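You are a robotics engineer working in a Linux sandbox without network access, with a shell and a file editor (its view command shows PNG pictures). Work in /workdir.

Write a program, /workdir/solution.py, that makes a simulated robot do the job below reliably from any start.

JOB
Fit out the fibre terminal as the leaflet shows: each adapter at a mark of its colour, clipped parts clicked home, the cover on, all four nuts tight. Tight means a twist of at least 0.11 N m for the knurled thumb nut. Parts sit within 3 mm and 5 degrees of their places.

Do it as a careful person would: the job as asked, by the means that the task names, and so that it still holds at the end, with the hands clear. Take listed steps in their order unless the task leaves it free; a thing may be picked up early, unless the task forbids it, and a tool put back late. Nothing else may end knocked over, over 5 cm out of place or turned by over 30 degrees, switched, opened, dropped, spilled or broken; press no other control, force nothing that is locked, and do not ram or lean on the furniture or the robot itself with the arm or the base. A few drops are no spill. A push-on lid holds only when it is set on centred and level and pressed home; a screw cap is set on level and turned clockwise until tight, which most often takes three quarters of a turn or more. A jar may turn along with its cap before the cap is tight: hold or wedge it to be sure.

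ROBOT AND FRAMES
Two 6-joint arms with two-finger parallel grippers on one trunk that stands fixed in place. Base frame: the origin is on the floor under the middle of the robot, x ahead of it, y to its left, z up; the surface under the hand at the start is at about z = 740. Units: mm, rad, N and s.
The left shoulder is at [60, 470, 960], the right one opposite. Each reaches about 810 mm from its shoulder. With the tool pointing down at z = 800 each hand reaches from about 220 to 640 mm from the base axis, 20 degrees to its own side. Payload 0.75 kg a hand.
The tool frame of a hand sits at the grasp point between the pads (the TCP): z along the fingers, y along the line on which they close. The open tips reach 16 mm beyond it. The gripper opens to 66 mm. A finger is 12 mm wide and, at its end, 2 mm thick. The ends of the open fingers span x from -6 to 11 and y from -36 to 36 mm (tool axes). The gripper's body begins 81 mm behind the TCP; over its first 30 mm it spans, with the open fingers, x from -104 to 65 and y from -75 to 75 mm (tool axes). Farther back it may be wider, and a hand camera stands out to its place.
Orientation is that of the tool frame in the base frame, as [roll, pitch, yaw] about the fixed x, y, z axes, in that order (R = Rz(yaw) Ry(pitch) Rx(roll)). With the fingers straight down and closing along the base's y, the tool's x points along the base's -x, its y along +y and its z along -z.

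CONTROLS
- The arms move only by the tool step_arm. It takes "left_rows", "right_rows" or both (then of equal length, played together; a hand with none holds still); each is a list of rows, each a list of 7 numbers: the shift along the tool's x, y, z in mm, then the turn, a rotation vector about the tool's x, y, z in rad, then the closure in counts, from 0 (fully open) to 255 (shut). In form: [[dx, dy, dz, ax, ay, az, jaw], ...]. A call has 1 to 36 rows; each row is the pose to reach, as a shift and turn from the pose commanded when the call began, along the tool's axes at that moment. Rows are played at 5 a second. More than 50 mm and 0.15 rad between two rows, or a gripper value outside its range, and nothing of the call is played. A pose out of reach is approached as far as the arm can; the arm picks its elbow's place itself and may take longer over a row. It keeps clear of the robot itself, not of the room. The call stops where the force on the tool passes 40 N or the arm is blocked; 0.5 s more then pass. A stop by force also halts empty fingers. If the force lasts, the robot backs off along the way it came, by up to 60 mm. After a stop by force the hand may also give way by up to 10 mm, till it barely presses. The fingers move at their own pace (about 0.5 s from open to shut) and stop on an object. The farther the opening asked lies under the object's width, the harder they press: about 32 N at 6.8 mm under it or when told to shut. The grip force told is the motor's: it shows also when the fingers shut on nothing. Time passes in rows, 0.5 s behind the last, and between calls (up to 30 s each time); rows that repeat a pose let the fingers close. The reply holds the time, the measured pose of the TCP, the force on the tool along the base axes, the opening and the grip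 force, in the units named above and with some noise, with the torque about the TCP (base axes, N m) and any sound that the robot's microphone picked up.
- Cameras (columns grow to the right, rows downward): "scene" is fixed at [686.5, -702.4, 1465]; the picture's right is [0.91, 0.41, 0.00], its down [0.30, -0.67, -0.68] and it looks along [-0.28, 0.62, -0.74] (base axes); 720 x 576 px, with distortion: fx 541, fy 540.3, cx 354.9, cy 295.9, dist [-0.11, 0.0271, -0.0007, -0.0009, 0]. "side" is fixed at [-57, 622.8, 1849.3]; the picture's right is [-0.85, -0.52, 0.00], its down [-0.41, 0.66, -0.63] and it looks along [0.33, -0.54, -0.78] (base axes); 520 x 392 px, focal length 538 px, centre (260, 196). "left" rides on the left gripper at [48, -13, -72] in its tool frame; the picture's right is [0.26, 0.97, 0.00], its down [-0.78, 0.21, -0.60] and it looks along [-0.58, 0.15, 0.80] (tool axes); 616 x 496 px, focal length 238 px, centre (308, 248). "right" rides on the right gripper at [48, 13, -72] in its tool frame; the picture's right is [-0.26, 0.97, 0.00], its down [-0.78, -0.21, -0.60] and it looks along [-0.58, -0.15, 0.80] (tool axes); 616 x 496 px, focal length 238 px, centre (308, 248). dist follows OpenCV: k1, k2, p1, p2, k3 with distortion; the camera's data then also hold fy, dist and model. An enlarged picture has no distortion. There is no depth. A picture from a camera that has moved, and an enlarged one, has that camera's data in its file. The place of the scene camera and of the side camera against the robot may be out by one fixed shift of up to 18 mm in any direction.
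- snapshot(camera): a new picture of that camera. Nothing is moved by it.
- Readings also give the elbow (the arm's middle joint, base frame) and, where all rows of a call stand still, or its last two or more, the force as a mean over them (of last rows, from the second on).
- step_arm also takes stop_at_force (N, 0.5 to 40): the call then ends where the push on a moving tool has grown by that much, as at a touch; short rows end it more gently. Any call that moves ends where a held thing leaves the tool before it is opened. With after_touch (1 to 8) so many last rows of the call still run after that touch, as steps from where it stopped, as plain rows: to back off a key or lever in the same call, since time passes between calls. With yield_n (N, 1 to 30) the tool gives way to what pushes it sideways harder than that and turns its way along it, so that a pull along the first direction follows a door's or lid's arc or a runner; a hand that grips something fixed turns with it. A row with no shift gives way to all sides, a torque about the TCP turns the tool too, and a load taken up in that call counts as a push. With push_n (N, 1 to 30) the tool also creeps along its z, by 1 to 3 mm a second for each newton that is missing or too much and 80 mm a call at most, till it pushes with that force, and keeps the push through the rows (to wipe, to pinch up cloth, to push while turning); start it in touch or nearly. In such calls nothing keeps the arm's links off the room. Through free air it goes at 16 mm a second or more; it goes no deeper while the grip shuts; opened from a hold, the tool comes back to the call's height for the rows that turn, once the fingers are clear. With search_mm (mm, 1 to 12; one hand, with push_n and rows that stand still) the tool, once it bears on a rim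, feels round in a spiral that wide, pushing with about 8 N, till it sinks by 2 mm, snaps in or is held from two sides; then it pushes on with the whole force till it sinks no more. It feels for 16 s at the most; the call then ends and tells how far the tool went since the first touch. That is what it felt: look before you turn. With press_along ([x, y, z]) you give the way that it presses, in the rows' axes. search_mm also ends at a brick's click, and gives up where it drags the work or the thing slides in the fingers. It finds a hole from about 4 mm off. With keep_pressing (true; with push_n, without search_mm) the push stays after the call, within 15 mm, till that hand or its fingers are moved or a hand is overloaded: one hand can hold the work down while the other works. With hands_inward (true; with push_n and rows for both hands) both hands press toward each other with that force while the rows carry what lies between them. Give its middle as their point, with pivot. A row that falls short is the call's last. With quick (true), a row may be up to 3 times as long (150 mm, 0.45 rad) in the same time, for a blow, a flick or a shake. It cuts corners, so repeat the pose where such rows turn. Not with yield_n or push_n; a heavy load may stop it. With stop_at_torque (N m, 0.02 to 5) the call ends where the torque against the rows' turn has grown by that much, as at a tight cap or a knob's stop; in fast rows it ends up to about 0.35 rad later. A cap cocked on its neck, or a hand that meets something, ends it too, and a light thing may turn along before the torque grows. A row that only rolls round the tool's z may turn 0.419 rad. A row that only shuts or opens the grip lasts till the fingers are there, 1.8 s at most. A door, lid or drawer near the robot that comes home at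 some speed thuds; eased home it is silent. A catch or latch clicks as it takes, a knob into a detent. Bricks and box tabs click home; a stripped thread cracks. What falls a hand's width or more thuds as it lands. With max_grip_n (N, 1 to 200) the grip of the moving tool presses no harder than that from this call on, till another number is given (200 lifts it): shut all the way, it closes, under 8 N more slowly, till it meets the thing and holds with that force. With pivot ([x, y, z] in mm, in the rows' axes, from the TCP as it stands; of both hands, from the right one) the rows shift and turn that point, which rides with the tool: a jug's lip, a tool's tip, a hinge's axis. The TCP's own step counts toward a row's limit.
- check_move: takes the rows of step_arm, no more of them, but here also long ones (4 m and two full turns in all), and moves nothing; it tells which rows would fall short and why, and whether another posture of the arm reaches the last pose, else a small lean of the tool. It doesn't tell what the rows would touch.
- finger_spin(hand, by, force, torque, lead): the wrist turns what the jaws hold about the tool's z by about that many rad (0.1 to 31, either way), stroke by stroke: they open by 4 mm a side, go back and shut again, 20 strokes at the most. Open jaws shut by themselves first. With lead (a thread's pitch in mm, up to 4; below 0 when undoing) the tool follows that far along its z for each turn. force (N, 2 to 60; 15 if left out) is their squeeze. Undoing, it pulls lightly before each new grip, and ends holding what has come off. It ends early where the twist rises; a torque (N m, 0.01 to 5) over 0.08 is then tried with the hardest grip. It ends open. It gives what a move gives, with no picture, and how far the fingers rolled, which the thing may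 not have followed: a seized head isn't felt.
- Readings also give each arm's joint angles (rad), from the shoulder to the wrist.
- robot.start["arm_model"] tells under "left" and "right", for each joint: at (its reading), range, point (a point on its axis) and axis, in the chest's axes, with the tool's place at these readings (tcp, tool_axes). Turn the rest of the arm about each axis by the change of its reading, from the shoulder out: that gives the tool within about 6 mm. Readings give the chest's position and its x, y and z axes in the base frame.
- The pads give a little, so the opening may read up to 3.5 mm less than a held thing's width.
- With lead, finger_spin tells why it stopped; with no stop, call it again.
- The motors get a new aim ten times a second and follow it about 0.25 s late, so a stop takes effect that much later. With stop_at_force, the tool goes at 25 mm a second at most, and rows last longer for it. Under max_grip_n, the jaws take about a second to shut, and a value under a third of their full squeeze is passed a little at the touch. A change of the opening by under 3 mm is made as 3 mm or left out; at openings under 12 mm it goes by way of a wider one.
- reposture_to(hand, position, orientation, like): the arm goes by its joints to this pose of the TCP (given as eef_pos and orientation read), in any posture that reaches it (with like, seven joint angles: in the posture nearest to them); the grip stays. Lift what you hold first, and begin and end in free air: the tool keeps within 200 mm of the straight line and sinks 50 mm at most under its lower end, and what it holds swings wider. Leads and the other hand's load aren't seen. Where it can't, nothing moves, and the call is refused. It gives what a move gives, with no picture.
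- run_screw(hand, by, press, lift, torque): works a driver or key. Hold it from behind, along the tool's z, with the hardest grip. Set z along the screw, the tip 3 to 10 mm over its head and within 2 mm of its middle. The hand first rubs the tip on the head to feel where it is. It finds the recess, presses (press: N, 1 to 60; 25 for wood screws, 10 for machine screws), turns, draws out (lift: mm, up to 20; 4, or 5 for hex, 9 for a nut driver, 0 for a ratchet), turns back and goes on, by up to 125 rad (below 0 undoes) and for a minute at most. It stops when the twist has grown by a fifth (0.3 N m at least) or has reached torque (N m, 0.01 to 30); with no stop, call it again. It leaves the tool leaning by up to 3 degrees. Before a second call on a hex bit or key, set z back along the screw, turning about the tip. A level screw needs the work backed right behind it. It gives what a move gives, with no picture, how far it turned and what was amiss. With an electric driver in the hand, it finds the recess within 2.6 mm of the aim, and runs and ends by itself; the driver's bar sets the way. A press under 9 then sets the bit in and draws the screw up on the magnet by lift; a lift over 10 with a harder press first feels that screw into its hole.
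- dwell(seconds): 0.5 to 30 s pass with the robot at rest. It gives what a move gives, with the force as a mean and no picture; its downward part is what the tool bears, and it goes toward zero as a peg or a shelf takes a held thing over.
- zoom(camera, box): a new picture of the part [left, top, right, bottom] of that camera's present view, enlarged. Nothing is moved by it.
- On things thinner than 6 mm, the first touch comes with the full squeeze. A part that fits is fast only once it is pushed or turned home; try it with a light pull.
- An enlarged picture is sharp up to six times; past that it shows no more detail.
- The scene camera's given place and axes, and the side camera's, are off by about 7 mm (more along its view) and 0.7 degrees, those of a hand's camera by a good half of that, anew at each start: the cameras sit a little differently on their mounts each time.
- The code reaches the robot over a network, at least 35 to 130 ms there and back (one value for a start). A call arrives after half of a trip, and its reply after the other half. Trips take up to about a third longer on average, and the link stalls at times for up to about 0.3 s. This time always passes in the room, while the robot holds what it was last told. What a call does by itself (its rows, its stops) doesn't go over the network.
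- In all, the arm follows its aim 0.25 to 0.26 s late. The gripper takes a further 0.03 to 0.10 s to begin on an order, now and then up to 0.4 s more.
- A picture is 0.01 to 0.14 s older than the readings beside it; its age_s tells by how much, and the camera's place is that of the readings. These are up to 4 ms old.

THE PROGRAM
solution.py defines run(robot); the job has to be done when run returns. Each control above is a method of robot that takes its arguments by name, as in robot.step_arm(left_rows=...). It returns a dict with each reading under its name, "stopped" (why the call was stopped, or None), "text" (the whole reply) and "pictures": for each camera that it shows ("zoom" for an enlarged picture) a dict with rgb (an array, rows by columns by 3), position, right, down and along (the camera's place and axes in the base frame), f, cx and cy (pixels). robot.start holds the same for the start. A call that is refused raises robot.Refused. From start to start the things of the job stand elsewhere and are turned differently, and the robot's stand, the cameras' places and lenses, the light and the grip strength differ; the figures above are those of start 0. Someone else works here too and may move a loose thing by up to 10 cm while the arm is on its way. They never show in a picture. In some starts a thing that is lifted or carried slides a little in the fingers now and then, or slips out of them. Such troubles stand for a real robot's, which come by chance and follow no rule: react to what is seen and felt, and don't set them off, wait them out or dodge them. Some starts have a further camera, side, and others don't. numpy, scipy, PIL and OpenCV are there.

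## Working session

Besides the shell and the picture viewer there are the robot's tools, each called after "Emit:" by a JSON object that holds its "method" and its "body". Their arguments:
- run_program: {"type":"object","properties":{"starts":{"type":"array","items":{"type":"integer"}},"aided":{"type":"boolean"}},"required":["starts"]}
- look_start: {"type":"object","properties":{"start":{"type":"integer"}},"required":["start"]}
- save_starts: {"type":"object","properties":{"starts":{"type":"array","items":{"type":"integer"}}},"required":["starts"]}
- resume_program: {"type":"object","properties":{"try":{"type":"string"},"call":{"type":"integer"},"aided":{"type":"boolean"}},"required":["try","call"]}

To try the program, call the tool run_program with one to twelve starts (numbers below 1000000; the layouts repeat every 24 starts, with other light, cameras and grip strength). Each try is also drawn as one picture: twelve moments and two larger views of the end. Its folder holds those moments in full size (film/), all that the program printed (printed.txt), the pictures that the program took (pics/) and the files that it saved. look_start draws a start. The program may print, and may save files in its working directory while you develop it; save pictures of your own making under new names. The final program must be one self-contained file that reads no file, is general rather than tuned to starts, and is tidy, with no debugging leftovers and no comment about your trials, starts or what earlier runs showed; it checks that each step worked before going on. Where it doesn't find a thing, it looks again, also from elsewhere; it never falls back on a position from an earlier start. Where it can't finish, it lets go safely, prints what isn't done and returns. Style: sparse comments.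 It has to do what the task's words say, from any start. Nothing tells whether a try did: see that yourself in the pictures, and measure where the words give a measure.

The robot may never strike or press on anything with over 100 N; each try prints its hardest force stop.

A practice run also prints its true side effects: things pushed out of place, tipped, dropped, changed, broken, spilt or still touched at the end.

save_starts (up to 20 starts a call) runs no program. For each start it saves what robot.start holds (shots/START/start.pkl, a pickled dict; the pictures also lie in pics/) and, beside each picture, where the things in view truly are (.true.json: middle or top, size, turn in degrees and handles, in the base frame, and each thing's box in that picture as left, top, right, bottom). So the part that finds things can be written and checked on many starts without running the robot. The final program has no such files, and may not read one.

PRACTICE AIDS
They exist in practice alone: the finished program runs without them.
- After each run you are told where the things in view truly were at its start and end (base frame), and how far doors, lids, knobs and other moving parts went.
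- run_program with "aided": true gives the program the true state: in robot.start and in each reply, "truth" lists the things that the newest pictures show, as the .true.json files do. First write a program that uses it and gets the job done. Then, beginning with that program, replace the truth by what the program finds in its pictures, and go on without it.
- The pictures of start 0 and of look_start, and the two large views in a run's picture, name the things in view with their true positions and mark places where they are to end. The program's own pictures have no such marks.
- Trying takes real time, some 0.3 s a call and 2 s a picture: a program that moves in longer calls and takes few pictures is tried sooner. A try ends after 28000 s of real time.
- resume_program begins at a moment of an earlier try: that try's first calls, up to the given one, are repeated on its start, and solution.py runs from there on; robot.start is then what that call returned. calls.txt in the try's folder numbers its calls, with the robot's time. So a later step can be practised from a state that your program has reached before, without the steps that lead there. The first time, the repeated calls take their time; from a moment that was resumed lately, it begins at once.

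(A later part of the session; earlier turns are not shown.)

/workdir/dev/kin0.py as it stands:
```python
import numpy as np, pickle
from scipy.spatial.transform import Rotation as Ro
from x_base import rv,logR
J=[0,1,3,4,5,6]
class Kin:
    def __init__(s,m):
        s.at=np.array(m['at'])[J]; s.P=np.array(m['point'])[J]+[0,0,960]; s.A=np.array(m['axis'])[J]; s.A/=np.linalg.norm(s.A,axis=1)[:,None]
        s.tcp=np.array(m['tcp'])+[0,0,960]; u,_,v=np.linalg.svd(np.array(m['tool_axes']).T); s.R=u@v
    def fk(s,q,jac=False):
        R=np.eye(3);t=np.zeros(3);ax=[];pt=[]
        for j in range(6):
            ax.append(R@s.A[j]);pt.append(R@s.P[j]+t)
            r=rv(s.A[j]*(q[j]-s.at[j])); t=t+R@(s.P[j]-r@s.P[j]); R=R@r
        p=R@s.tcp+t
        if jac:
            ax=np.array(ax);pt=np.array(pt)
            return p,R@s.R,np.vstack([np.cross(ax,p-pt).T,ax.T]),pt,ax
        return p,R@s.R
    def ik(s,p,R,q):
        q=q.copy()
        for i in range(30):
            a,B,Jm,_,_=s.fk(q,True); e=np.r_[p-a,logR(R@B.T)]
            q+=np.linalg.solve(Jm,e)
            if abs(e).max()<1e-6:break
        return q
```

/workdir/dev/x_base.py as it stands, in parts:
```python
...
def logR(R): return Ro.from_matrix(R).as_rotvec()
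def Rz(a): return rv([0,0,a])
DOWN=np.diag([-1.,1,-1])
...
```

```bash
cd /workdir; cat runs/007_start3/printed.txt | cut -c1-700
```

```text
RP [330, 300, 950] dt 2.3 real 1.2 [-1.8 -1.  -7.2] [ 0.8  1.2 -0.1] [0.567, -0.038, 0.0, 2.019, 0.0, 1.187, 0.565]
   keys ['stopped', 'text', 'time_s', 'pictures'] None ['time_s: 2.3']
RP [400, -250, 850] dt 1.3 real 0.7 [-0.5 -2.1 -2.4] [-0.1  0.2  0.4] [0.571, 0.354, 0.0, 1.834, 0.002, 0.96, 0.562]
   keys ['stopped', 'text', 'time_s', 'pictures'] None ['time_s: 3.6']
RP [400, -250, 849] dt 0.8 real 0.4 [-2.6 -3.2 -4.3] [-0.6  1.  -0. ] [0.571, 0.361, 0.0, 1.834, 0.0, 0.967, 0.569]
   keys ['stopped', 'text', 'time_s', 'pictures'] None ['time_s: 4.4']
RP [400, -250, 840] dt 0.9 real 0.4 [-0.7 -2.1 -2.4] [-0.4  0.6 -0. ] [0.571, 0.377, 0.0, 1.836, 0.002, 0.942, 0.569]
   keys ['stopped', 'text', 'time_s', 'pictures'] None ['time_s: 5.3']
RP [400, -250, 840] dt 2.6 real 1.9 [-1.4 -3.  -5. ] [-0.6  0.6 -0.8] [0.571, 0.379, 0.0, 1.845, -0.005, 0.932, -1.911]
   keys ['stopped', 'text', 'time_s', 'pictures'] None ['time_s: 7.9']
RP [400, -250, 840] dt 3.7 real 1.8 [-2.8 -2.4 -5.6] [-0.5  0.9  0.2] [0.572, 0.379, 0.0, 1.845, 0.002, 0.934, 2.066]
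   keys ['stopped', 'text', 'time_s', 'pictures'] None ['time_s: 11.6']
RP [400, -250, 840] dt 1.9 real 1.5 [-2.9 -2.9 -5.9] [-0.6  0.9 -0.6] [0.572, 0.38, 0.0, 1.845, 0.0, 0.935, 0.583]
   keys ['stopped', 'text', 'time_s', 'pictures'] None ['time_s: 13.5']
0.13010668754577637 {'stopped': None, 'text': 'every row is in reach', 'every row is in reach': '', 'pictures': {}}
0.18120360374450684 {'stopped': None, 'text': 'right hand would fall short: row 1 (row 1: joint 2 at its end (1 is at the shoulder); short by 181.0 mm and 0.0 rad; no clear posture reaches the last pose from here)', 'right hand would fall short': 'row 1 (row 1: joint 2 at its end (1 is at the shoulder); short by 181.0 mm and 0.0 rad; no clear posture reaches the last pose from here)', 'pictures': {}}
0.1788172721862793 {'stopped': None, 'text': "right hand would fall short: row 1 (row 1: the arm would meet the robot's body; short by 53.0 mm and 0.0 rad; no clear posture reaches the last pose from here)", 'right hand would fall short': "row 1 (row 1: the arm would meet the robot's body; short by 53.0 mm and 0.0 rad; no clear posture reaches the last pose from here)", 'pictures': {}}
still right t 14.7 real 0.45 cmd [ 400. -250.  840.] err [-3.  -2.8 -5.9] [-0.6  0.9 -0.5] F [0.1, -0.4, 0.6] op 66.0 None []
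still right t 15.5 real 0.44 cmd [ 400. -250.  840.] err [-3.1 -2.6 -6. ] [-0.5  0.9 -0.3] F [-1.0, -0.2, 1.9] op 66.0 None []
still right t 16.4 real 0.43 cmd [ 400. -250.  840.] err [-3.2 -2.6 -6. ] [-0.5  0.9 -0.3] F [-0.7, 0.4, 0.9] op 66.0 None []
still right t 17.1 real 0.42 cmd [ 400. -250.  840.] err [-3.2 -2.6 -6. ] [-0.5  0.9 -0.3] F [-0.6, 0.0, 1.1] op 66.0 None []
still right t 17.9 real 1.04 cmd [ 400. -250.  840.] err [-3.2 -2.6 -6.1] [-0.5  0.9 -0.3] F [-1.1, 0.4, 1.6] op 66.0 None []
still right t 18.8 real 0.41 cmd [ 400. -250.  840.] err [-3.2 -2.6 -6.1] [-0.5  0.9 -0.3] F [-1.0, 0.3, 0.8] op 66.0 None []
RP [290, -390, 790] dt 1.5 real 1.0 [-2.6  1.  -4.4] [-0.2  1.1 -0.1] [0.34, 0.141, 0.0, 2.499, 0.007, 0.52, 0.335]
   keys ['stopped', 'text', 'time_s', 'pictures'] None ['time_s: 20.3']
 right t 21.9 real 0.73 cmd [ 290. -390.  790.] err [-3.2 -0.4 -4.1] [-0.5  0.8  0.4] F [6.2, 1.4, -5.4] op 0.0 None []
   keys ['stopped', 'text', 'time_s', "right joints allow a turn about the tool's z of", 'pictures'] None ['time_s: 21.9', "right joints allow a turn about the tool's z of: [2.618, -3.316]"]
touch right t 24.3 real 1.10 cmd [ 290. -390.  740.] err [-0.9  0.6 16.2] [-0.1  0.2  0.3] F [3.1, 2.1, -0.6] op 0.0 stopped in row 9 (right hand): the force on the tool changed by as much as was asked; the commanded pose now lies on the row's line, as far along as the tool got []
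   keys ['stopped', 'text', 'time_s', "right joints allow a turn about the tool's z of", 'stopped in row 9 (right hand)', 'pictures'] stopped in row 9 (right hand): the force on the tool changed by as much as was asked; the commanded pose now lies on the row's line, as far along as the tool got ['time_s: 24.3', "right joints allow a turn about the tool's z of: [2.618, -3.316]", "stopped in row 9 (right hand): the force on the tool changed by as much as was asked; the commanded pose now lies on the row's line, as far along as the tool got"]
[286.9, -390.1, 756.1] [0.84, 1.28, -1.51]
   keys ['stopped', 'text', 'time_s', "right joints allow a turn about the tool's z of", 'pictures'] None ['time_s: 25.5', "right joints allow a turn about the tool's z of: [2.618, -3.316]"]
[286.8, -390.1, 756.1] [-0.05, 0.9, -1.56]
   keys ['stopped', 'text', 'time_s', "right joints allow a turn about the tool's z of", 'pictures'] None ['time_s: 26.7', "right joints allow a turn about the tool's z of: [2.618, -3.316]"]
press [287.4, -390.2, 755.8] [-3.136, -0.01, -3.138] [-3.0, -0.78, 22.66]
   keys ['stopped', 'text', 'time_s', "right joints allow a turn about the tool's z of", 'pictures'] None ['time_s: 28.1', "right joints allow a turn about the tool's z of: [2.618, -3.316]"]
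press [287.9, -392.2, 756.4] [-3.138, -0.011, 3.14] [-6.07, -1.77, 40.52]
   keys ['stopped', 'text', 'time_s', "right joints allow a turn about the tool's z of", 'stops so far', 'stopped in row 3 (right hand)', 'pictures'] stopped in row 3 (right hand): the force on the tool passed its limit at 50 N (the readings are from after the stop); the commanded pose is now the measured one ['time_s: 29.1', "right joints allow a turn about the tool's z of: [2.618, -3.316]", 'stops so far: 1, the hardest at 50 N', 'stopped in row 3 (right hand): the force on the tool passed its limit at 50 N (the readings are from after the stop); the commanded pose is now the measured one']
press [288.3, -391.9, 755.9] [-3.138, -0.007, 3.14] [-3.9, -4.96, 26.14]
   keys ['stopped', 'text', 'time_s', "right joints allow a turn about the tool's z of", 'stops so far', 'pictures'] None ['time_s: 30.6', "right joints allow a turn about the tool's z of: [2.618, -3.316]", 'stops so far: 1, the hardest at 50 N']
press [288.2, -391.8, 756.0] [-3.14, -0.007, 3.14] [-6.73, -7.03, 43.21]
   keys ['stopped', 'text', 'time_s', "right joints allow a turn about the tool's z of", 'stops so far', 'stopped in row 3 (right hand)', 'pictures'] stopped in row 3 (right hand): the force on the tool passed its limit at 50 N (the readings are from after the stop); the commanded pose is now the measured one ['time_s: 31.6', "right joints allow a turn about the tool's z of: [2.618, -3.316]", 'stops so far: 2, the hardest at 50 N', 'stopped in row 3 (right hand): the force on the tool passed its limit at 50 N (the readings are from after the stop); the commanded pose is now the measured one']
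press [288.4, -391.9, 755.9] [-3.14, -0.005, 3.14] [-5.57, -3.04, 27.86]
   keys ['stopped', 'text', 'time_s', "right joints allow a turn about the tool's z of", 'stops so far', 'pictures'] None ['time_s: 33.0', "right joints allow a turn about the tool's z of: [2.618, -3.316]", 'stops so far: 2, the hardest at 50 N']
press [288.2, -391.8, 756.0] [-3.14, -0.007, 3.14] [-8.75, -4.55, 41.63]
   keys ['stopped', 'text', 'time_s', "right joints allow a turn about the tool's z of", 'stops so far', 'stopped in row 3 (right hand)', 'pictures'] stopped in row 3 (right hand): the force on the tool passed its limit at 47 N (the readings are from after the stop); the commanded pose is now the measured one ['time_s: 34.1', "right joints allow a turn about the tool's z of: [2.618, -3.316]", 'stops so far: 3, the hardest at 50 N', 'stopped in row 3 (right hand): the force on the tool passed its limit at 47 N (the readings are from after the stop); the commanded pose is now the measured one']
[284.7, -393.8, 811.4] [-3.135, -0.019, 3.136]
RP [290, -390, 765] dt 1.1 real 0.6 [-0.8 -1.7 -0.7] [-0.1  0.4 -0.3] [0.328, 0.223, 0.0, 2.51, 0.003, 0.415, 0.33]
   keys ['stopped', 'text', 'time_s', 'stops so far', 'pictures'] None ['time_s: 36.2', 'stops so far: 3, the hardest at 50 N']
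push 38.4 [289.3, -391.5, 756.2] [-3.14, -0.005, 3.136] [0.68, -1.51, 5.23]
   keys ['stopped', 'text', 'time_s', "right joints allow a turn about the tool's z of", 'stops so far', 'pictures'] None ['time_s: 38.4', "right joints allow a turn about the tool's z of: [2.618, -3.316]", 'stops so far: 3, the hardest at 50 N']
push 40.6 [289.3, -391.5, 756.1] [-3.14, -0.005, 3.136] [-1.59, -2.88, 17.9]
   keys ['stopped', 'text', 'time_s', "right joints allow a turn about the tool's z of", 'stops so far', 'pictures'] None ['time_s: 40.6', "right joints allow a turn about the tool's z of: [2.618, -3.316]", 'stops so far: 3, the hardest at 50 N']
[289.3, -391.5, 756.1] [-1.53, -2.81, 16.92]
[283.0, -393.9, 808.4] [-3.131, -0.026, 3.135]
RP [400, -250, 840] dt 1.5 real 0.8 [-4.7 -5.1 -6.3] [-0.6  1.   0.3] [0.569, 0.375, 0.0, 1.855, 0.0, 0.932, 0.564]
   keys ['stopped', 'text', 'time_s', 'stops so far', 'pictures'] None ['time_s: 44.4', 'stops so far: 3, the hardest at 50 N']
 right t 46.9 real 1.03 cmd [ 200. -400.  840.] err [-0.5  1.8 -2.5] [-0.1  0.4  0.1] F [2.9, 3.4, -1.6] op 0.0 None []
   keys ['stopped', 'text', 'time_s', "right joints allow a turn about the tool's z of", 'stops so far', 'pictures'] None ['time_s: 46.9', "right joints allow a turn about the tool's z of: [0.524, -1.396]", 'stops so far: 3, the hardest at 50 N']
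 right t 50.5 real 2.21 cmd [ 700. -250.  940.] err [-91.9 -24.4 -28. ] [-0.3  1.1  0.1] F [-8.8, -2.4, 0.9] op 0.0 None []
   keys ['stopped', 'text', 'time_s', 'right hand out of reach, approached as far as the arm can', "right joints allow a turn about the tool's z of", 'stops so far', 'pictures'] None ['time_s: 50.5', 'right hand out of reach, approached as far as the arm can: row 15 (row 15: the arm is stretched; short by 6.0 mm and 0.0 rad)', "right joints allow a turn about the tool's z of: [2.618, -3.316]", 'stops so far: 3, the hardest at 50 N']
```

```bash
cd /workdir
cat dev/x_base.py > solution.py; grep -v x_base dev/kin0.py >> solution.py; cat >> solution.py <<'E'
def run(robot):
    rng=np.random.default_rng(1); out=[]
    for h,sg in(('right',-1),('left',1)):
        K=Kin(robot.start['arm_model'][h])
        for (px,py,yaw) in [(430,150,0),(330,270,1.5),(480,120,-1.5)][:3 if h=='right' else 1]:
            p=np.array([px,py*sg,825.]); R=Rz(yaw)@DOWN
            r=robot.reposture_to(hand=h,position=p.tolist(),orientation=Ro.from_matrix(R).as_euler('xyz').tolist())
            q0=K.ik(p,R,np.array(r[h+'_joint angles'])[J]); qc=q0.copy(); out.append((h,qc.copy(),r,'rp'))
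            v=np.zeros(6)
            for k in range(45):
                if k%5==0: v=np.where(qc>q0,-1,1)*rng.choice([1.5,3,6,12,20],6)*1e-3
                if k%5==3: v=v*rng.choice([0.2,0.5,1],6)
                qn=np.clip(qc+v,q0-0.04,q0+0.04); a,A=K.fk(qc); b,B=K.fk(qn)
                row=[*map(float,A.T@(b-a)),*map(float,logR(A.T@B)),0]
                r=robot.step_arm(**{h+'_rows':[row]*(3 if k%9==8 else 1)}); qc=qn; out.append((h,qc.copy(),r,'s'))
        robot.reposture_to(hand=h,position=[300,350*sg,950],orientation=[np.pi,0,np.pi])
    pickle.dump((robot.start['arm_model'],out),open('log.pkl','wb'))
E
```

```text
(no output)
```

Emit:
{"method": "run_program", "body": {"starts": [3,5,8]}}

```text
start 3: the program ran to its end; ended at 168 s after 186 calls; force stops 0; side effects: none; picture: runs/008_start3/film.png
truly, at the start (base frame, mm): terminal shell middle [461.0, -176.0, 764.0], turned -91.0 degrees; cable clamp middle [581.0, 45.0, 744.0], turned 78.0 degrees; splice deck middle [483.0, 61.0, 745.0], turned 96.0 degrees; clear terminal cover middle [486.0, -431.0, 757.0], turned 173.0 degrees; blue adapter middle [410.0, -3.0, 745.0], turned -74.0 degrees; blue adapter middle [294.0, -266.0, 745.0], turned 46.0 degrees; green adapter middle [295.0, -133.0, 745.0], turned -126.0 degrees; green adapter middle [313.0, -457.0, 745.0], turned -3.0 degrees; blue adapter middle [278.0, -199.0, 745.0], turned -1.0 degrees; green adapter middle [344.0, -241.0, 745.0], turned 29.0 degrees; cable grommet middle [591.0, -125.0, 746.0], turned 147.0 degrees; cable grommet middle [324.0, -354.0, 746.0], turned 104.0 degrees; fibre spool middle [305.0, 98.0, 748.0], turned 164.0 degrees; fibre spool middle [385.0, 131.0, 748.0], turned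 42.0 degrees; splitter module middle [326.0, -12.0, 746.0], turned -2.0 degrees; knurled thumb nut middle [620.0, -187.0, 747.0], turned 167.0 degrees
truly, at the end (base frame, mm): terminal shell middle [461.0, -176.0, 764.0], turned -91.0 degrees; cable clamp middle [581.0, 45.0, 744.0], turned 78.0 degrees; splice deck middle [483.0, 61.0, 745.0], turned 96.0 degrees; clear terminal cover middle [486.0, -431.0, 757.0], turned 173.0 degrees; blue adapter middle [410.0, -3.0, 745.0], turned -74.0 degrees; blue adapter middle [294.0, -266.0, 745.0], turned 46.0 degrees; green adapter middle [295.0, -133.0, 745.0], turned -126.0 degrees; green adapter middle [313.0, -457.0, 745.0], turned -3.0 degrees; blue adapter middle [278.0, -199.0, 745.0], turned -1.0 degrees; green adapter middle [344.0, -241.0, 745.0], turned 29.0 degrees; cable grommet middle [591.0, -125.0, 746.0], turned 147.0 degrees; cable grommet middle [324.0, -354.0, 746.0], turned 104.0 degrees; fibre spool middle [305.0, 98.0, 748.0], turned 164.0 degrees; fibre spool middle [385.0, 131.0, 748.0], turned 42.0 degrees; splitter module middle [326.0, -12.0, 746.0], turned -2.0 degrees; knurled thumb nut middle [620.0, -187.0, 747.0], turned 167.0 degrees

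start 5: the program ran to its end; ended at 166 s after 186 calls; force stops 0; side effects: none; picture: runs/008_start5/film.png
truly, at the start (base frame, mm): terminal shell middle [410.0, -120.0, 764.0], turned -90.0 degrees; cable clamp middle [582.0, 135.0, 744.0], turned -89.0 degrees; splice deck middle [371.0, 122.0, 745.0], turned -154.0 degrees; clear terminal cover middle [400.0, -346.0, 757.0], turned -1.0 degrees; blue adapter middle [253.0, 67.0, 745.0], turned 2.0 degrees; blue adapter middle [231.0, -161.0, 745.0], turned -107.0 degrees; green adapter middle [266.0, -29.0, 745.0], turned -130.0 degrees; green adapter middle [239.0, -264.0, 745.0], turned 94.0 degrees; blue adapter middle [254.0, -213.0, 745.0], turned -84.0 degrees; green adapter middle [303.0, -151.0, 745.0], turned 123.0 degrees; cable grommet middle [270.0, -100.0, 746.0], turned 37.0 degrees; cable grommet middle [313.0, -206.0, 746.0], turned -105.0 degrees; fibre spool middle [279.0, 243.0, 748.0], turned -73.0 degrees; fibre spool middle [480.0, 210.0, 748.0], turned 53.0 degrees; splitter module middle [364.0, 41.0, 746.0], turned 177.0 degrees; knurled thumb nut middle [528.0, 42.0, 747.0], turned -124.0 degrees
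truly, at the end (base frame, mm): terminal shell middle [410.0, -120.0, 764.0], turned -90.0 degrees; cable clamp middle [582.0, 135.0, 744.0], turned -89.0 degrees; splice deck middle [371.0, 122.0, 745.0], turned -154.0 degrees; clear terminal cover middle [400.0, -346.0, 757.0], turned -1.0 degrees; blue adapter middle [253.0, 67.0, 745.0], turned 2.0 degrees; blue adapter middle [231.0, -161.0, 745.0], turned -107.0 degrees; green adapter middle [266.0, -29.0, 745.0], turned -130.0 degrees; green adapter middle [239.0, -264.0, 745.0], turned 94.0 degrees; blue adapter middle [254.0, -213.0, 745.0], turned -84.0 degrees; green adapter middle [303.0, -151.0, 745.0], turned 123.0 degrees; cable grommet middle [270.0, -100.0, 746.0], turned 37.0 degrees; cable grommet middle [313.0, -206.0, 746.0], turned -105.0 degrees; fibre spool middle [279.0, 243.0, 748.0], turned -73.0 degrees; fibre spool middle [480.0, 210.0, 748.0], turned 53.0 degrees; splitter module middle [364.0, 41.0, 746.0], turned 177.0 degrees; knurled thumb nut middle [528.0, 42.0, 747.0], turned -124.0 degrees

start 8: the program ran to its end; ended at 170 s after 186 calls; force stops 0; side effects: none; picture: runs/008_start8/film.png
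truly, at the start (base frame, mm): terminal shell middle [425.0, -151.0, 764.0], turned -94.0 degrees; cable clamp middle [237.0, 33.0, 744.0], turned -140.0 degrees; splice deck middle [493.0, 213.0, 745.0], turned -78.0 degrees; clear terminal cover middle [428.0, -386.0, 757.0], turned -5.0 degrees; blue adapter middle [352.0, 130.0, 745.0], turned 132.0 degrees; blue adapter middle [267.0, -144.0, 745.0], turned -97.0 degrees; green adapter middle [427.0, 28.0, 745.0], turned 176.0 degrees; green adapter middle [235.0, -276.0, 745.0], turned -99.0 degrees; blue adapter middle [268.0, -222.0, 745.0], turned -97.0 degrees; green adapter middle [313.0, -97.0, 745.0], turned -77.0 degrees; cable grommet middle [316.0, -258.0, 746.0], turned -157.0 degrees; cable grommet middle [214.0, -155.0, 746.0], turned -102.0 degrees; fibre spool middle [343.0, 188.0, 748.0], turned -66.0 degrees; fibre spool middle [545.0, -2.0, 748.0], turned -61.0 degrees; splitter module middle [310.0, -29.0, 746.0], turned 93.0 degrees; knurled thumb nut middle [552.0, 97.0, 747.0], turned 37.0 degrees
truly, at the end (base frame, mm): terminal shell middle [425.0, -151.0, 764.0], turned -94.0 degrees; cable clamp middle [237.0, 33.0, 744.0], turned -140.0 degrees; splice deck middle [493.0, 213.0, 745.0], turned -78.0 degrees; clear terminal cover middle [428.0, -386.0, 757.0], turned -5.0 degrees; blue adapter middle [352.0, 130.0, 745.0], turned 132.0 degrees; blue adapter middle [267.0, -144.0, 745.0], turned -97.0 degrees; green adapter middle [427.0, 28.0, 745.0], turned 176.0 degrees; green adapter middle [235.0, -276.0, 745.0], turned -99.0 degrees; blue adapter middle [268.0, -222.0, 745.0], turned -97.0 degrees; green adapter middle [313.0, -97.0, 745.0], turned -77.0 degrees; cable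 grommet middle [316.0, -258.0, 746.0], turned -157.0 degrees; cable grommet middle [214.0, -155.0, 746.0], turned -102.0 degrees; fibre spool middle [343.0, 188.0, 748.0], turned -66.0 degrees; fibre spool middle [545.0, -2.0, 748.0], turned -61.0 degrees; splitter module middle [310.0, -29.0, 746.0], turned 93.0 degrees; knurled thumb nut middle [552.0, 97.0, 747.0], turned 37.0 degrees
```

```bash
cd /workdir && ls -la . src dev runs && wc -l src/* dev/*.py
```

```text
.:
total 44
drwxr-xr-x  8 agent agent 4096 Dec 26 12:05 .
drwxr-xr-x 22 root  root  4096 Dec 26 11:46 ..
drwxr-xr-x  2 agent agent 4096 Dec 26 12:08 dev
drwxr-xr-x  2 agent agent 4096 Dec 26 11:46 pics
drwxr-xr-x 11 agent agent 4096 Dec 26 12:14 runs
drwxr-xr-x 22 agent agent 4096 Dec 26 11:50 shots
-rw-r--r--  1 agent agent 4613 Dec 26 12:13 solution.py
drwxr-xr-x  2 agent agent 4096 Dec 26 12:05 src
drwxr-xr-x  3 agent agent 4096 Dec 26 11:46 start0

dev:
total 132
drwxr-xr-x 2 agent agent  4096 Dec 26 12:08 .
drwxr-xr-x 8 agent agent  4096 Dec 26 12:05 ..
-rw-r--r-- 1 agent agent  3028 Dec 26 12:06 ba.py
-rw-r--r-- 1 agent agent   683 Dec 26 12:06 ba_shell.py
-rw-r--r-- 1 agent agent   867 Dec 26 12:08 ba_shell2.py
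-rw-r--r-- 1 agent agent  2903 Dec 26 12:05 cad_shell.py
-rw-r--r-- 1 agent agent  1474 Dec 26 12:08 calib0.py
-rw-r--r-- 1 agent agent  1021 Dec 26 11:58 kin0.py
-rw-r--r-- 1 agent agent   749 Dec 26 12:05 lib.py
-rw-r--r-- 1 agent agent   701 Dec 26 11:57 mont.py
-rw-r--r-- 1 agent agent 46608 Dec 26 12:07 shell_ba.pkl
-rw-r--r-- 1 agent agent 40626 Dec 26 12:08 shell_ba2.pkl
-rw-r--r-- 1 agent agent  2482 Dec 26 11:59 x_base.py

runs:
total 44
drwxr-xr-x 11 agent agent 4096 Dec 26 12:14 .
drwxr-xr-x  8 agent agent 4096 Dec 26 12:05 ..
drwxr-xr-x  4 agent agent 4096 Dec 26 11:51 002_start0
drwxr-xr-x  4 agent agent 4096 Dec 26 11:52 003_start11
drwxr-xr-x  4 agent agent 4096 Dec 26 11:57 004_start3
drwxr-xr-x  4 agent agent 4096 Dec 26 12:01 005_start3
drwxr-xr-x  4 agent agent 4096 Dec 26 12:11 006_start3
drwxr-xr-x  4 agent agent 4096 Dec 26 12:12 007_start3
drwxr-xr-x  4 agent agent 4096 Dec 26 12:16 008_start3
drwxr-xr-x  4 agent agent 4096 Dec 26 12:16 008_start5
drwxr-xr-x  4 agent agent 4096 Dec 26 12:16 008_start8

src:
total 32
drwxr-xr-x 2 agent agent 4096 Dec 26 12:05 .
drwxr-xr-x 8 agent agent 4096 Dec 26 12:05 ..
-rw-r--r-- 1 agent agent 1413 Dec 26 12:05 a_geom.py
-rw-r--r-- 1 agent agent 6149 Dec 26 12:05 b_shape.py
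-rw-r--r-- 1 agent agent 8817 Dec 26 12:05 d_fit.py
   70 src/a_geom.py
  112 src/b_shape.py
  168 src/d_fit.py
   51 dev/ba.py
   14 dev/ba_shell.py
   17 dev/ba_shell2.py
   46 dev/cad_shell.py
   26 dev/calib0.py
   25 dev/kin0.py
   15 dev/lib.py
   13 dev/mont.py
   45 dev/x_base.py
  602 total
```

```bash
cd /workdir && cat src/a_geom.py src/b_shape.py src/d_fit.py
```

```text
"""Fits out the fibre terminal in the leaflet's order, guided by edge models of its parts in the hand cameras."""
import cv2
import numpy as np
from scipy.spatial.transform import Rotation

PI = np.pi
X, Y, Z = np.eye(3)
norm = np.linalg.norm
inv = np.linalg.inv
rad = np.radians


def rot(v):
    return cv2.Rodrigues(np.asarray(v, float))[0]


def rotvec(R):
    return Rotation.from_matrix(R).as_rotvec()


def pose(p=(0, 0, 0), R=None):
    T = np.eye(4)
    T[:3, 3] = p
    if R is not None:
        T[:3, :3] = R
    return T


def flat(x, y, z=0.0, yaw=0.0):
    return pose((x, y, z), rot(Z * yaw))


def turned(axis, angle):
    return pose(R=rot(np.asarray(axis) * angle))


def apply(T, P):
    return np.asarray(P, float) @ T[:3, :3].T + T[:3, 3]


def nudge(T, d):
    """T shifted and turned by the six numbers d, along its own axes."""
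    return T @ pose(d[:3], rot(d[3:]))


def gap(A, B):
    """The six numbers that nudge A into B."""
    D = inv(A) @ B
    return np.r_[D[:3, 3], rotvec(D[:3, :3])]


def shifted(T, d):
    return pose(T[:3, 3] + d, T[:3, :3])


def wrap(a, period=2 * PI):
    return (a + period / 2) % period - period / 2


def heading(v):
    return np.arctan2(v[1], v[0])


def unit(v):
    v = np.asarray(v, float)
    return v / np.maximum(norm(v, axis=-1, keepdims=True), 1e-9)


def angle_between(a, b):
    return float(np.arccos(np.clip(unit(a) @ unit(b), -1, 1)))


# ---------------------------------------------------------------- shapes

WHITE, MAT, BLUE, GREEN, YELLOW, RED, ORANGE, BLACK, SLATE, STEEL, HOLE, GLASS, FINGER, MARK, UNKNOWN = range(15)
ALBEDO = np.array([(205, 200, 185), (125, 125, 125), (55, 90, 165), (55, 130, 65), (215, 180, 45), (165, 50, 45),
                   (215, 110, 50), (42, 42, 44), (68, 68, 70), (140, 140, 140), (35, 33, 30), (125, 135, 138),
                   (25, 25, 25), (60, 110, 115), (150, 150, 145)], np.float32)
VAGUE = np.isin(np.arange(15), (STEEL, GLASS))


class Shape:
    """Boxes (x0, x1, y0, y1, z0, z1, material) and upright cylinders (x, y, radius, z0, z1, material)."""

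    def __init__(self, boxes=(), cyls=()):
        b = np.array(boxes, float).reshape(-1, 7)
        self.lo, self.hi = np.minimum(b[:, 0:6:2], b[:, 1:6:2]), np.maximum(b[:, 0:6:2], b[:, 1:6:2])
        self.cyl = np.array(cyls, float).reshape(-1, 6)
        self.material = np.r_[b[:, 6], self.cyl[:, 5]].astype(int)
        c = self.cyl
        lo = np.vstack([self.lo, np.c_[c[:, :2] - c[:, 2:3], c[:, 3]]]).min(0)
        hi = np.vstack([self.hi, np.c_[c[:, :2] + c[:, 2:3], c[:, 4]]]).max(0)
        self.centre, self.size = (lo + hi) / 2, hi - lo
        self.corners = np.array([[x, y, z] for x in (lo[0], hi[0]) for y in (lo[1], hi[1]) for z in (lo[2], hi[2])])

    def cast(self, eye, rays):
        """Where rays from the eye first hit: ray parameter, surface normal and material."""
        n = len(rays)
        rows = np.arange(n)
        rays = np.where(np.abs(rays) < 1e-7, 1e-7, rays)
        best, normal, material = np.full(n, np.inf), np.zeros((n, 3)), np.full(n, UNKNOWN)
        if len(self.lo):
            near, far = [], []
            for k in range(3):
                a, b = (self.lo[:, k] - eye[k]) / rays[:, k:k + 1], (self.hi[:, k] - eye[k]) / rays[:, k:k + 1]
                near.append(np.minimum(a, b))
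                far.append(np.maximum(a, b))
            t = np.maximum(np.maximum(near[0], near[1]), near[2])
            t[(t > np.minimum(np.minimum(far[0], far[1]), far[2])) | (t < 0)] = np.inf
            i = t.argmin(1)
            best, material = t[rows, i], self.material[i]
            axis = np.argmax([m[rows, i] for m in near], 0)
            normal[rows, axis] = -np.sign(rays[rows, axis])
        if len(self.cyl):
            c = self.cyl
            o = eye[:2] - c[:, :2]
            a = (rays[:, :2] ** 2).sum(1)[:, None]
            b = rays[:, :2] @ o.T
            disc = b * b - a * ((o * o).sum(1) - c[:, 2] ** 2)
            root = np.sqrt(np.maximum(disc, 0))
            z0, z1 = (c[:, 3] - eye[2]) / rays[:, 2:], (c[:, 4] - eye[2]) / rays[:, 2:]
            side, cap = (-b - root) / a, np.minimum(z0, z1)
            t = np.maximum(side, cap)
            t[(disc < 0) | (t > np.minimum((-b + root) / a, np.maximum(z0, z1))) | (t < 0)] = np.inf
            i = t.argmin(1)
            hit = t[rows, i] < best
            i, r = i[hit], rows[hit]
            best[hit], material[hit] = t[r, i], self.material[len(self.lo) + i]
            radial = np.c_[(o[i] + rays[hit, :2] * best[hit, None]) / c[i, 2:3], np.zeros(len(i))]
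            normal[hit] = np.where((cap[r, i] > side[r, i])[:, None], -np.sign(rays[hit, 2:]) * Z, radial)
        return best, normal, np.where(np.isfinite(best), material, UNKNOWN)

    def outline(self, eye, spacing):
        """Points on the edges that face the eye, their tangents, and the solid that each lies on."""
        points, tangents, owner = [], [], []

        def along(length):
            count = int(round(length / spacing))
            return (np.arange(count) + 0.5) / max(count, 1)

        for i, (lo, hi) in enumerate(zip(self.lo, self.hi)):
            for k in range(3):
                s = along(hi[k] - lo[k]) if hi[k] - lo[k] > 0.9 else ()
                a, b = (k + 1) % 3, (k + 2) % 3
                for pa, seen_a in ((lo[a], eye[a] < lo[a]), (hi[a], eye[a] > hi[a])):
                    for pb, seen_b in ((lo[b], eye[b] < lo[b]), (hi[b], eye[b] > hi[b])):
                        decal = (hi[a] - lo[a] < 0.1 and not seen_a) or (hi[b] - lo[b] < 0.1 and not seen_b)
                        if len(s) and (seen_a or seen_b) and not decal:
                            p = np.empty((len(s), 3))
                            p[:, k], p[:, a], p[:, b] = lo[k] + s * (hi[k] - lo[k]), pa, pb
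                            points.append(p)
                            tangents.append(np.tile(np.eye(3)[k], (len(s), 1)))
                            owner += [i] * len(s)
        for i, (x, y, r, z0, z1, _) in enumerate(self.cyl, len(self.lo)):
            a = along(2 * PI * r) * 2 * PI
            for z in (z0, z1) if z1 - z0 > 0.1 else (z1 if eye[2] > z1 else z0,):
                points.append(np.c_[x + r * np.cos(a), y + r * np.sin(a), np.full(len(a), z)])
                tangents.append(np.c_[-np.sin(a), np.cos(a), np.zeros(len(a))])
                owner += [i] * len(a)
            away = np.hypot(eye[0] - x, eye[1] - y)
            s = along(z1 - z0)
            for side in (-1, 1) if away > 1.5 * r and z1 - z0 > 0.9 else ():
                a = np.arctan2(eye[1] - y, eye[0] - x) + side * np.arccos(r / away)
                points.append(np.c_[np.full(len(s), x + r * np.cos(a)), np.full(len(s), y + r * np.sin(a)),
                                    z0 + s * (z1 - z0)])
                tangents.append(np.tile(Z, (len(s), 1)))
                owner += [i] * len(s)
        return np.vstack(points), np.vstack(tangents), np.array(owner, int)


def cast_all(things, eye, rays):
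    best, normal, material = np.full(len(rays), np.inf), np.zeros((len(rays), 3)), np.full(len(rays), UNKNOWN)
    dirs = unit(rays)
    for shape, T in things:
        to = apply(T, shape.centre) - eye
        near = np.flatnonzero(to @ to - (dirs @ to) ** 2 < shape.size @ shape.size / 4 + 1)
        if len(near):
            t, n, m = shape.cast(apply(inv(T), eye), rays[near] @ T[:3, :3])
            hit = t < best[near]
            i = near[hit]
            best[i], normal[i], material[i] = t[hit], n[hit] @ T[:3, :3].T, m[hit]
    return best, normal, material


# ---------------------------------------------------------------- edge fitting

class View:
    """A picture with its lens; points are given in the camera's frame."""

    def __init__(self, picture):
        self.rgb = np.ascontiguousarray(picture["rgb"][..., :3])
        self.f = float(picture["f"])
        self.c = np.array([picture["cx"], picture["cy"]], float) - 0.5
        self.size = np.array(self.rgb.shape[1::-1])
        self.log = cv2.GaussianBlur(np.log(self.rgb.astype(np.float32) + 12), (0, 0), 0.8)
        self.blind = np.zeros(self.rgb.shape[:2], bool)

    def project(self, P):
        return P[..., :2] / np.maximum(P[..., 2:], 1.0) * self.f + self.c

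    def rays(self, uv):
        uv = np.asarray(uv, float)
        return np.concatenate([(uv - self.c) / self.f, np.ones(uv.shape[:-1] + (1,))], -1)

    def shows(self, uv, margin=2):
        inside = ((uv >= margin) & (uv < self.size - 1 - margin)).all(-1)
        i = np.clip(np.round(uv), 0, self.size - 1).astype(int)
        return inside & ~self.blind[i[..., 1], i[..., 0]]

    def sample(self, uv):
        return cv2.remap(self.log, uv.astype(np.float32), None, cv2.INTER_LINEAR, borderMode=cv2.BORDER_REPLICATE)


class Edges:
    """The edges of some things (shape, pose) that a view should show when their common frame stands at T.

    Other things hide them or lie behind them; floor is the table's pose in that frame."""

    def __init__(self, view, things, T, others=(), floor=None, up=Z, pixels=5.0):
        self.view = view
        eye, R = inv(T)[:3, 3], T[:3, :3]
        P, D, owner = [], [], []
        for k, (shape, at) in enumerate(things):
            depth = max(apply(T @ at, shape.centre)[2], 90)
            p, d, o = shape.outline(apply(inv(at), eye), max(pixels * depth / view.f, 0.35))
            P.append(apply(at, p))
            D.append(d @ at[:3, :3].T)
            owner.append(o + 1000 * k)
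        P, D, owner = np.vstack(P), np.vstack(D), np.concatenate(owner)
        C = apply(T, P)
        uv = view.project(C)
        along = (view.project(apply(T, P + 0.1 * D)) - uv) * C[:, 2:] / view.f / 0.1
        keep = (C[:, 2] > 20) & view.shows(uv) & (norm(along, axis=1) > 0.3)
        every = list(things) + list(others)
        keep[keep] = (1 - cast_all(every, eye, P[keep] - eye)[0]) * C[keep, 2] < 0.4
        P, D, C, uv, owner, along = P[keep], D[keep], C[keep], uv[keep], owner[keep], unit(along[keep])
        normal = np.c_[-along[:, 1], along[:, 0]]
        step = np.maximum(0.3 * view.f / C[:, 2:], 0.9)
        sides = []
        for sign in (-1, 1):
            rays = view.rays(uv + sign * step * normal) @ R
            t, n, m = cast_all(every, eye, rays)
            if floor is not None:
                on = ~np.isfinite(t)
                t[on] = (floor[:3, 3] - eye) @ floor[:3, 2] / (rays[on] @ floor[:3, 2])
                n[on], m[on] = floor[:3, 2], MAT
            sides.append((np.minimum(t, 1e4), n, m, np.log(ALBEDO[m] * (0.72 + 0.28 * (n @ up))[:, None] + 12)))
        (t0, n0, m0, c0), (t1, n1, m1, c1) = sides
        folded, stepped = (n0 * n1).sum(1) < 0.6, np.abs(t0 - t1) > 2.5 + 3 * step[:, 0] * C[:, 2] / view.f
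        keep = ((m0 != m1) | folded | stepped) & (m0 != FINGER) & (m1 != FINGER)
        change = c1 - c0
        self.sure = ((m0 != m1) & ~VAGUE[m0] & ~VAGUE[m1] & (norm(change, axis=1) > 0.45))[keep]
        self.P, self.D, self.owner, self.change = P[keep], D[keep], owner[keep], change[keep]
        self.either = ((m0 == MARK) | (m1 == MARK))[keep]
        self.weight = np.where(self.sure, 1.0, 0.5)

    def geometry(self, T):
        """Pixels, normals in the picture, and how the pixels move along these with a nudge of T."""
        v, R = self.view, T[:3, :3]
        C = apply(T, self.P)
        uv = v.project(C)
        along = unit(v.project(C + 0.1 * self.D @ R.T) - uv)
        n = np.c_[-along[:, 1], along[:, 0]]
        g = (np.c_[n, -(n * C[:, :2]).sum(1) / C[:, 2]] * v.f / C[:, 2:]) @ R
        return uv, n, np.c_[g, np.cross(self.P, g)], v.f / C[:, 2]

    def strength(self, step):
        """How well steps of colour (points, offsets, 3) agree with the expected ones, 0 to 1."""
        want = np.where(norm(self.change, axis=1, keepdims=True) > 0.05, unit(self.change), 0)
        signed, size = (step * want[:, None]).sum(-1), norm(step, axis=-1)
        g = np.where(self.sure[:, None], np.maximum(signed, 0), 0.7 * size + 0.3 * signed)
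        return g / (g + np.where(self.sure, 0.10, 0.06)[:, None])

    def search(self, T, reach):
        """Candidates for each edge point, as offsets along its normal within reach (mm), with their strengths."""
        uv, n, J, scale = self.geometry(T)
        half = int(np.clip(np.ceil(reach * np.median(scale)), 3, 40))
        offsets = np.arange(-half - 2, half + 3)
        line = uv[:, None] + offsets[None, :, None] * n[:, None]
        across = np.c_[n[:, 1], -n[:, 0]][:, None] * 1.3
        colour = (self.view.sample(line) + self.view.sample(line + across) + self.view.sample(line - across)) / 3
        s = self.strength(colour[:, 2:] - colour[:, :-2])
        mid, before, after = s[:, 1:-1], s[:, :-2], s[:, 2:]
        peak = np.where((mid >= before) & (mid > after) & (mid > 0.2) & self.view.shows(line[:, 2:-2], 1), mid, 0)
        fine = offsets[2:-2] + np.clip(0.5 * (before - after) / np.minimum(before - 2 * mid + after, -1e-6), -0.5, 0.5)
        top = np.argsort(-peak, 1)[:, :4]
        return np.take_along_axis(fine, top, 1), np.take_along_axis(peak, top, 1), J, scale


class Fit:
    def __init__(self, T, support=0.0, count=0, info=None):
        self.T, self.support, self.count = T, support, count
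        self.info = np.zeros((6, 6)) if info is None else info


def spread(shift, turn):
    """The information matrix of a pose that is known to so many mm and degrees."""
    return np.diag(1 / np.r_[np.broadcast_to(shift, 3), rad(np.broadcast_to(turn, 3))] ** 2)


def refine(edges, T, prior, info, reaches=(2.0, 0.8)):
    """Pulls the edges onto the pictures' own, against a prior pose with that information."""
    edges = [e for e in edges if len(e.P) > 3]
    if not edges:
        return Fit(T)
    weight = np.concatenate([e.weight for e in edges])
    share = 1 / (1 + len(weight) / 60)
    for reach in reaches:
        offset, power, J, scale = (np.concatenate(part) for part in zip(*(e.search(T, reach) for e in edges)))
        noise = np.hypot(0.35, 0.1 * scale)
        d, off_prior, rows = np.zeros(6), gap(prior, T), np.arange(len(J))
        for width in np.geomspace(0.6 * reach, 0.2 * reach, 7):
            miss = offset - (J @ d)[:, None]
            belief = power ** 2 * np.exp(-0.5 * (miss / np.maximum(width * scale, 1.5 * noise)[:, None]) ** 2)
            best = belief.argmax(1)
            w = weight * belief[rows, best] / (belief[rows, best] + 0.15) / noise ** 2 * share
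            H = J.T @ (J * w[:, None])
            d = d + np.linalg.solve(H + info, J.T @ (w * miss[rows, best]) - info @ (off_prior + d))
        T = nudge(T, d)
    met = (power * np.exp(-0.5 * ((offset - (J @ d)[:, None]) / (2 * noise[:, None])) ** 2)).max(1)
    fit = Fit(T, float(np.minimum(met / 0.5, 1) @ weight / weight.sum()), len(weight), H)
    fit.met, fit.miss, fit.edges = met, miss[rows, best], edges
    return fit


def scan(edges, poses, blur):
    """How well the edges agree with their picture, blurred by so many pixels, at each of many poses."""
    view = edges.view
    pick = np.linspace(0, len(edges.P) - 1, min(len(edges.P), 260)).astype(int)
    P, D = edges.P[pick], edges.D[pick]
    sure, weight, change = edges.sure[pick], edges.weight[pick], edges.change[pick]
    want = np.where(norm(change, axis=1, keepdims=True) > 0.05, unit(change), 0).astype(np.float32)
    soft = cv2.GaussianBlur(view.log, (0, 0), blur)
    gx, gy = (cv2.Sobel(soft, cv2.CV_32F, *k, scale=blur / 4) for k in ((1, 0), (0, 1)))
    gx[view.blind], gy[view.blind] = 0, 0
    scores = []
    for k in range(0, len(poses), 1500):
        Ts = np.asarray(poses[k:k + 1500], np.float32)
        Rt = Ts[:, :3, :3].transpose(0, 2, 1)
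        C = P.astype(np.float32) @ Rt + Ts[:, None, :3, 3]
        uv = view.project(C).astype(np.float32)
        t = D.astype(np.float32) @ Rt
        t = t[..., :2] - C[..., :2] / C[..., 2:] * t[..., 2:]
        t /= norm(t, axis=-1, keepdims=True) + 1e-6
        step = (cv2.remap(gy, uv, None, cv2.INTER_LINEAR) * t[..., :1]
                - cv2.remap(gx, uv, None, cv2.INTER_LINEAR) * t[..., 1:])
        signed = np.einsum("pnk,nk->pn", step, want)
        g = np.where(sure, np.maximum(signed, 0), 0.7 * np.sqrt(np.einsum("pnk,pnk->pn", step, step)) + 0.3 * signed)
        scores.append((g / (g + np.where(sure, 0.15, 0.08))) @ weight / weight.sum())
    return np.concatenate(scores)
```

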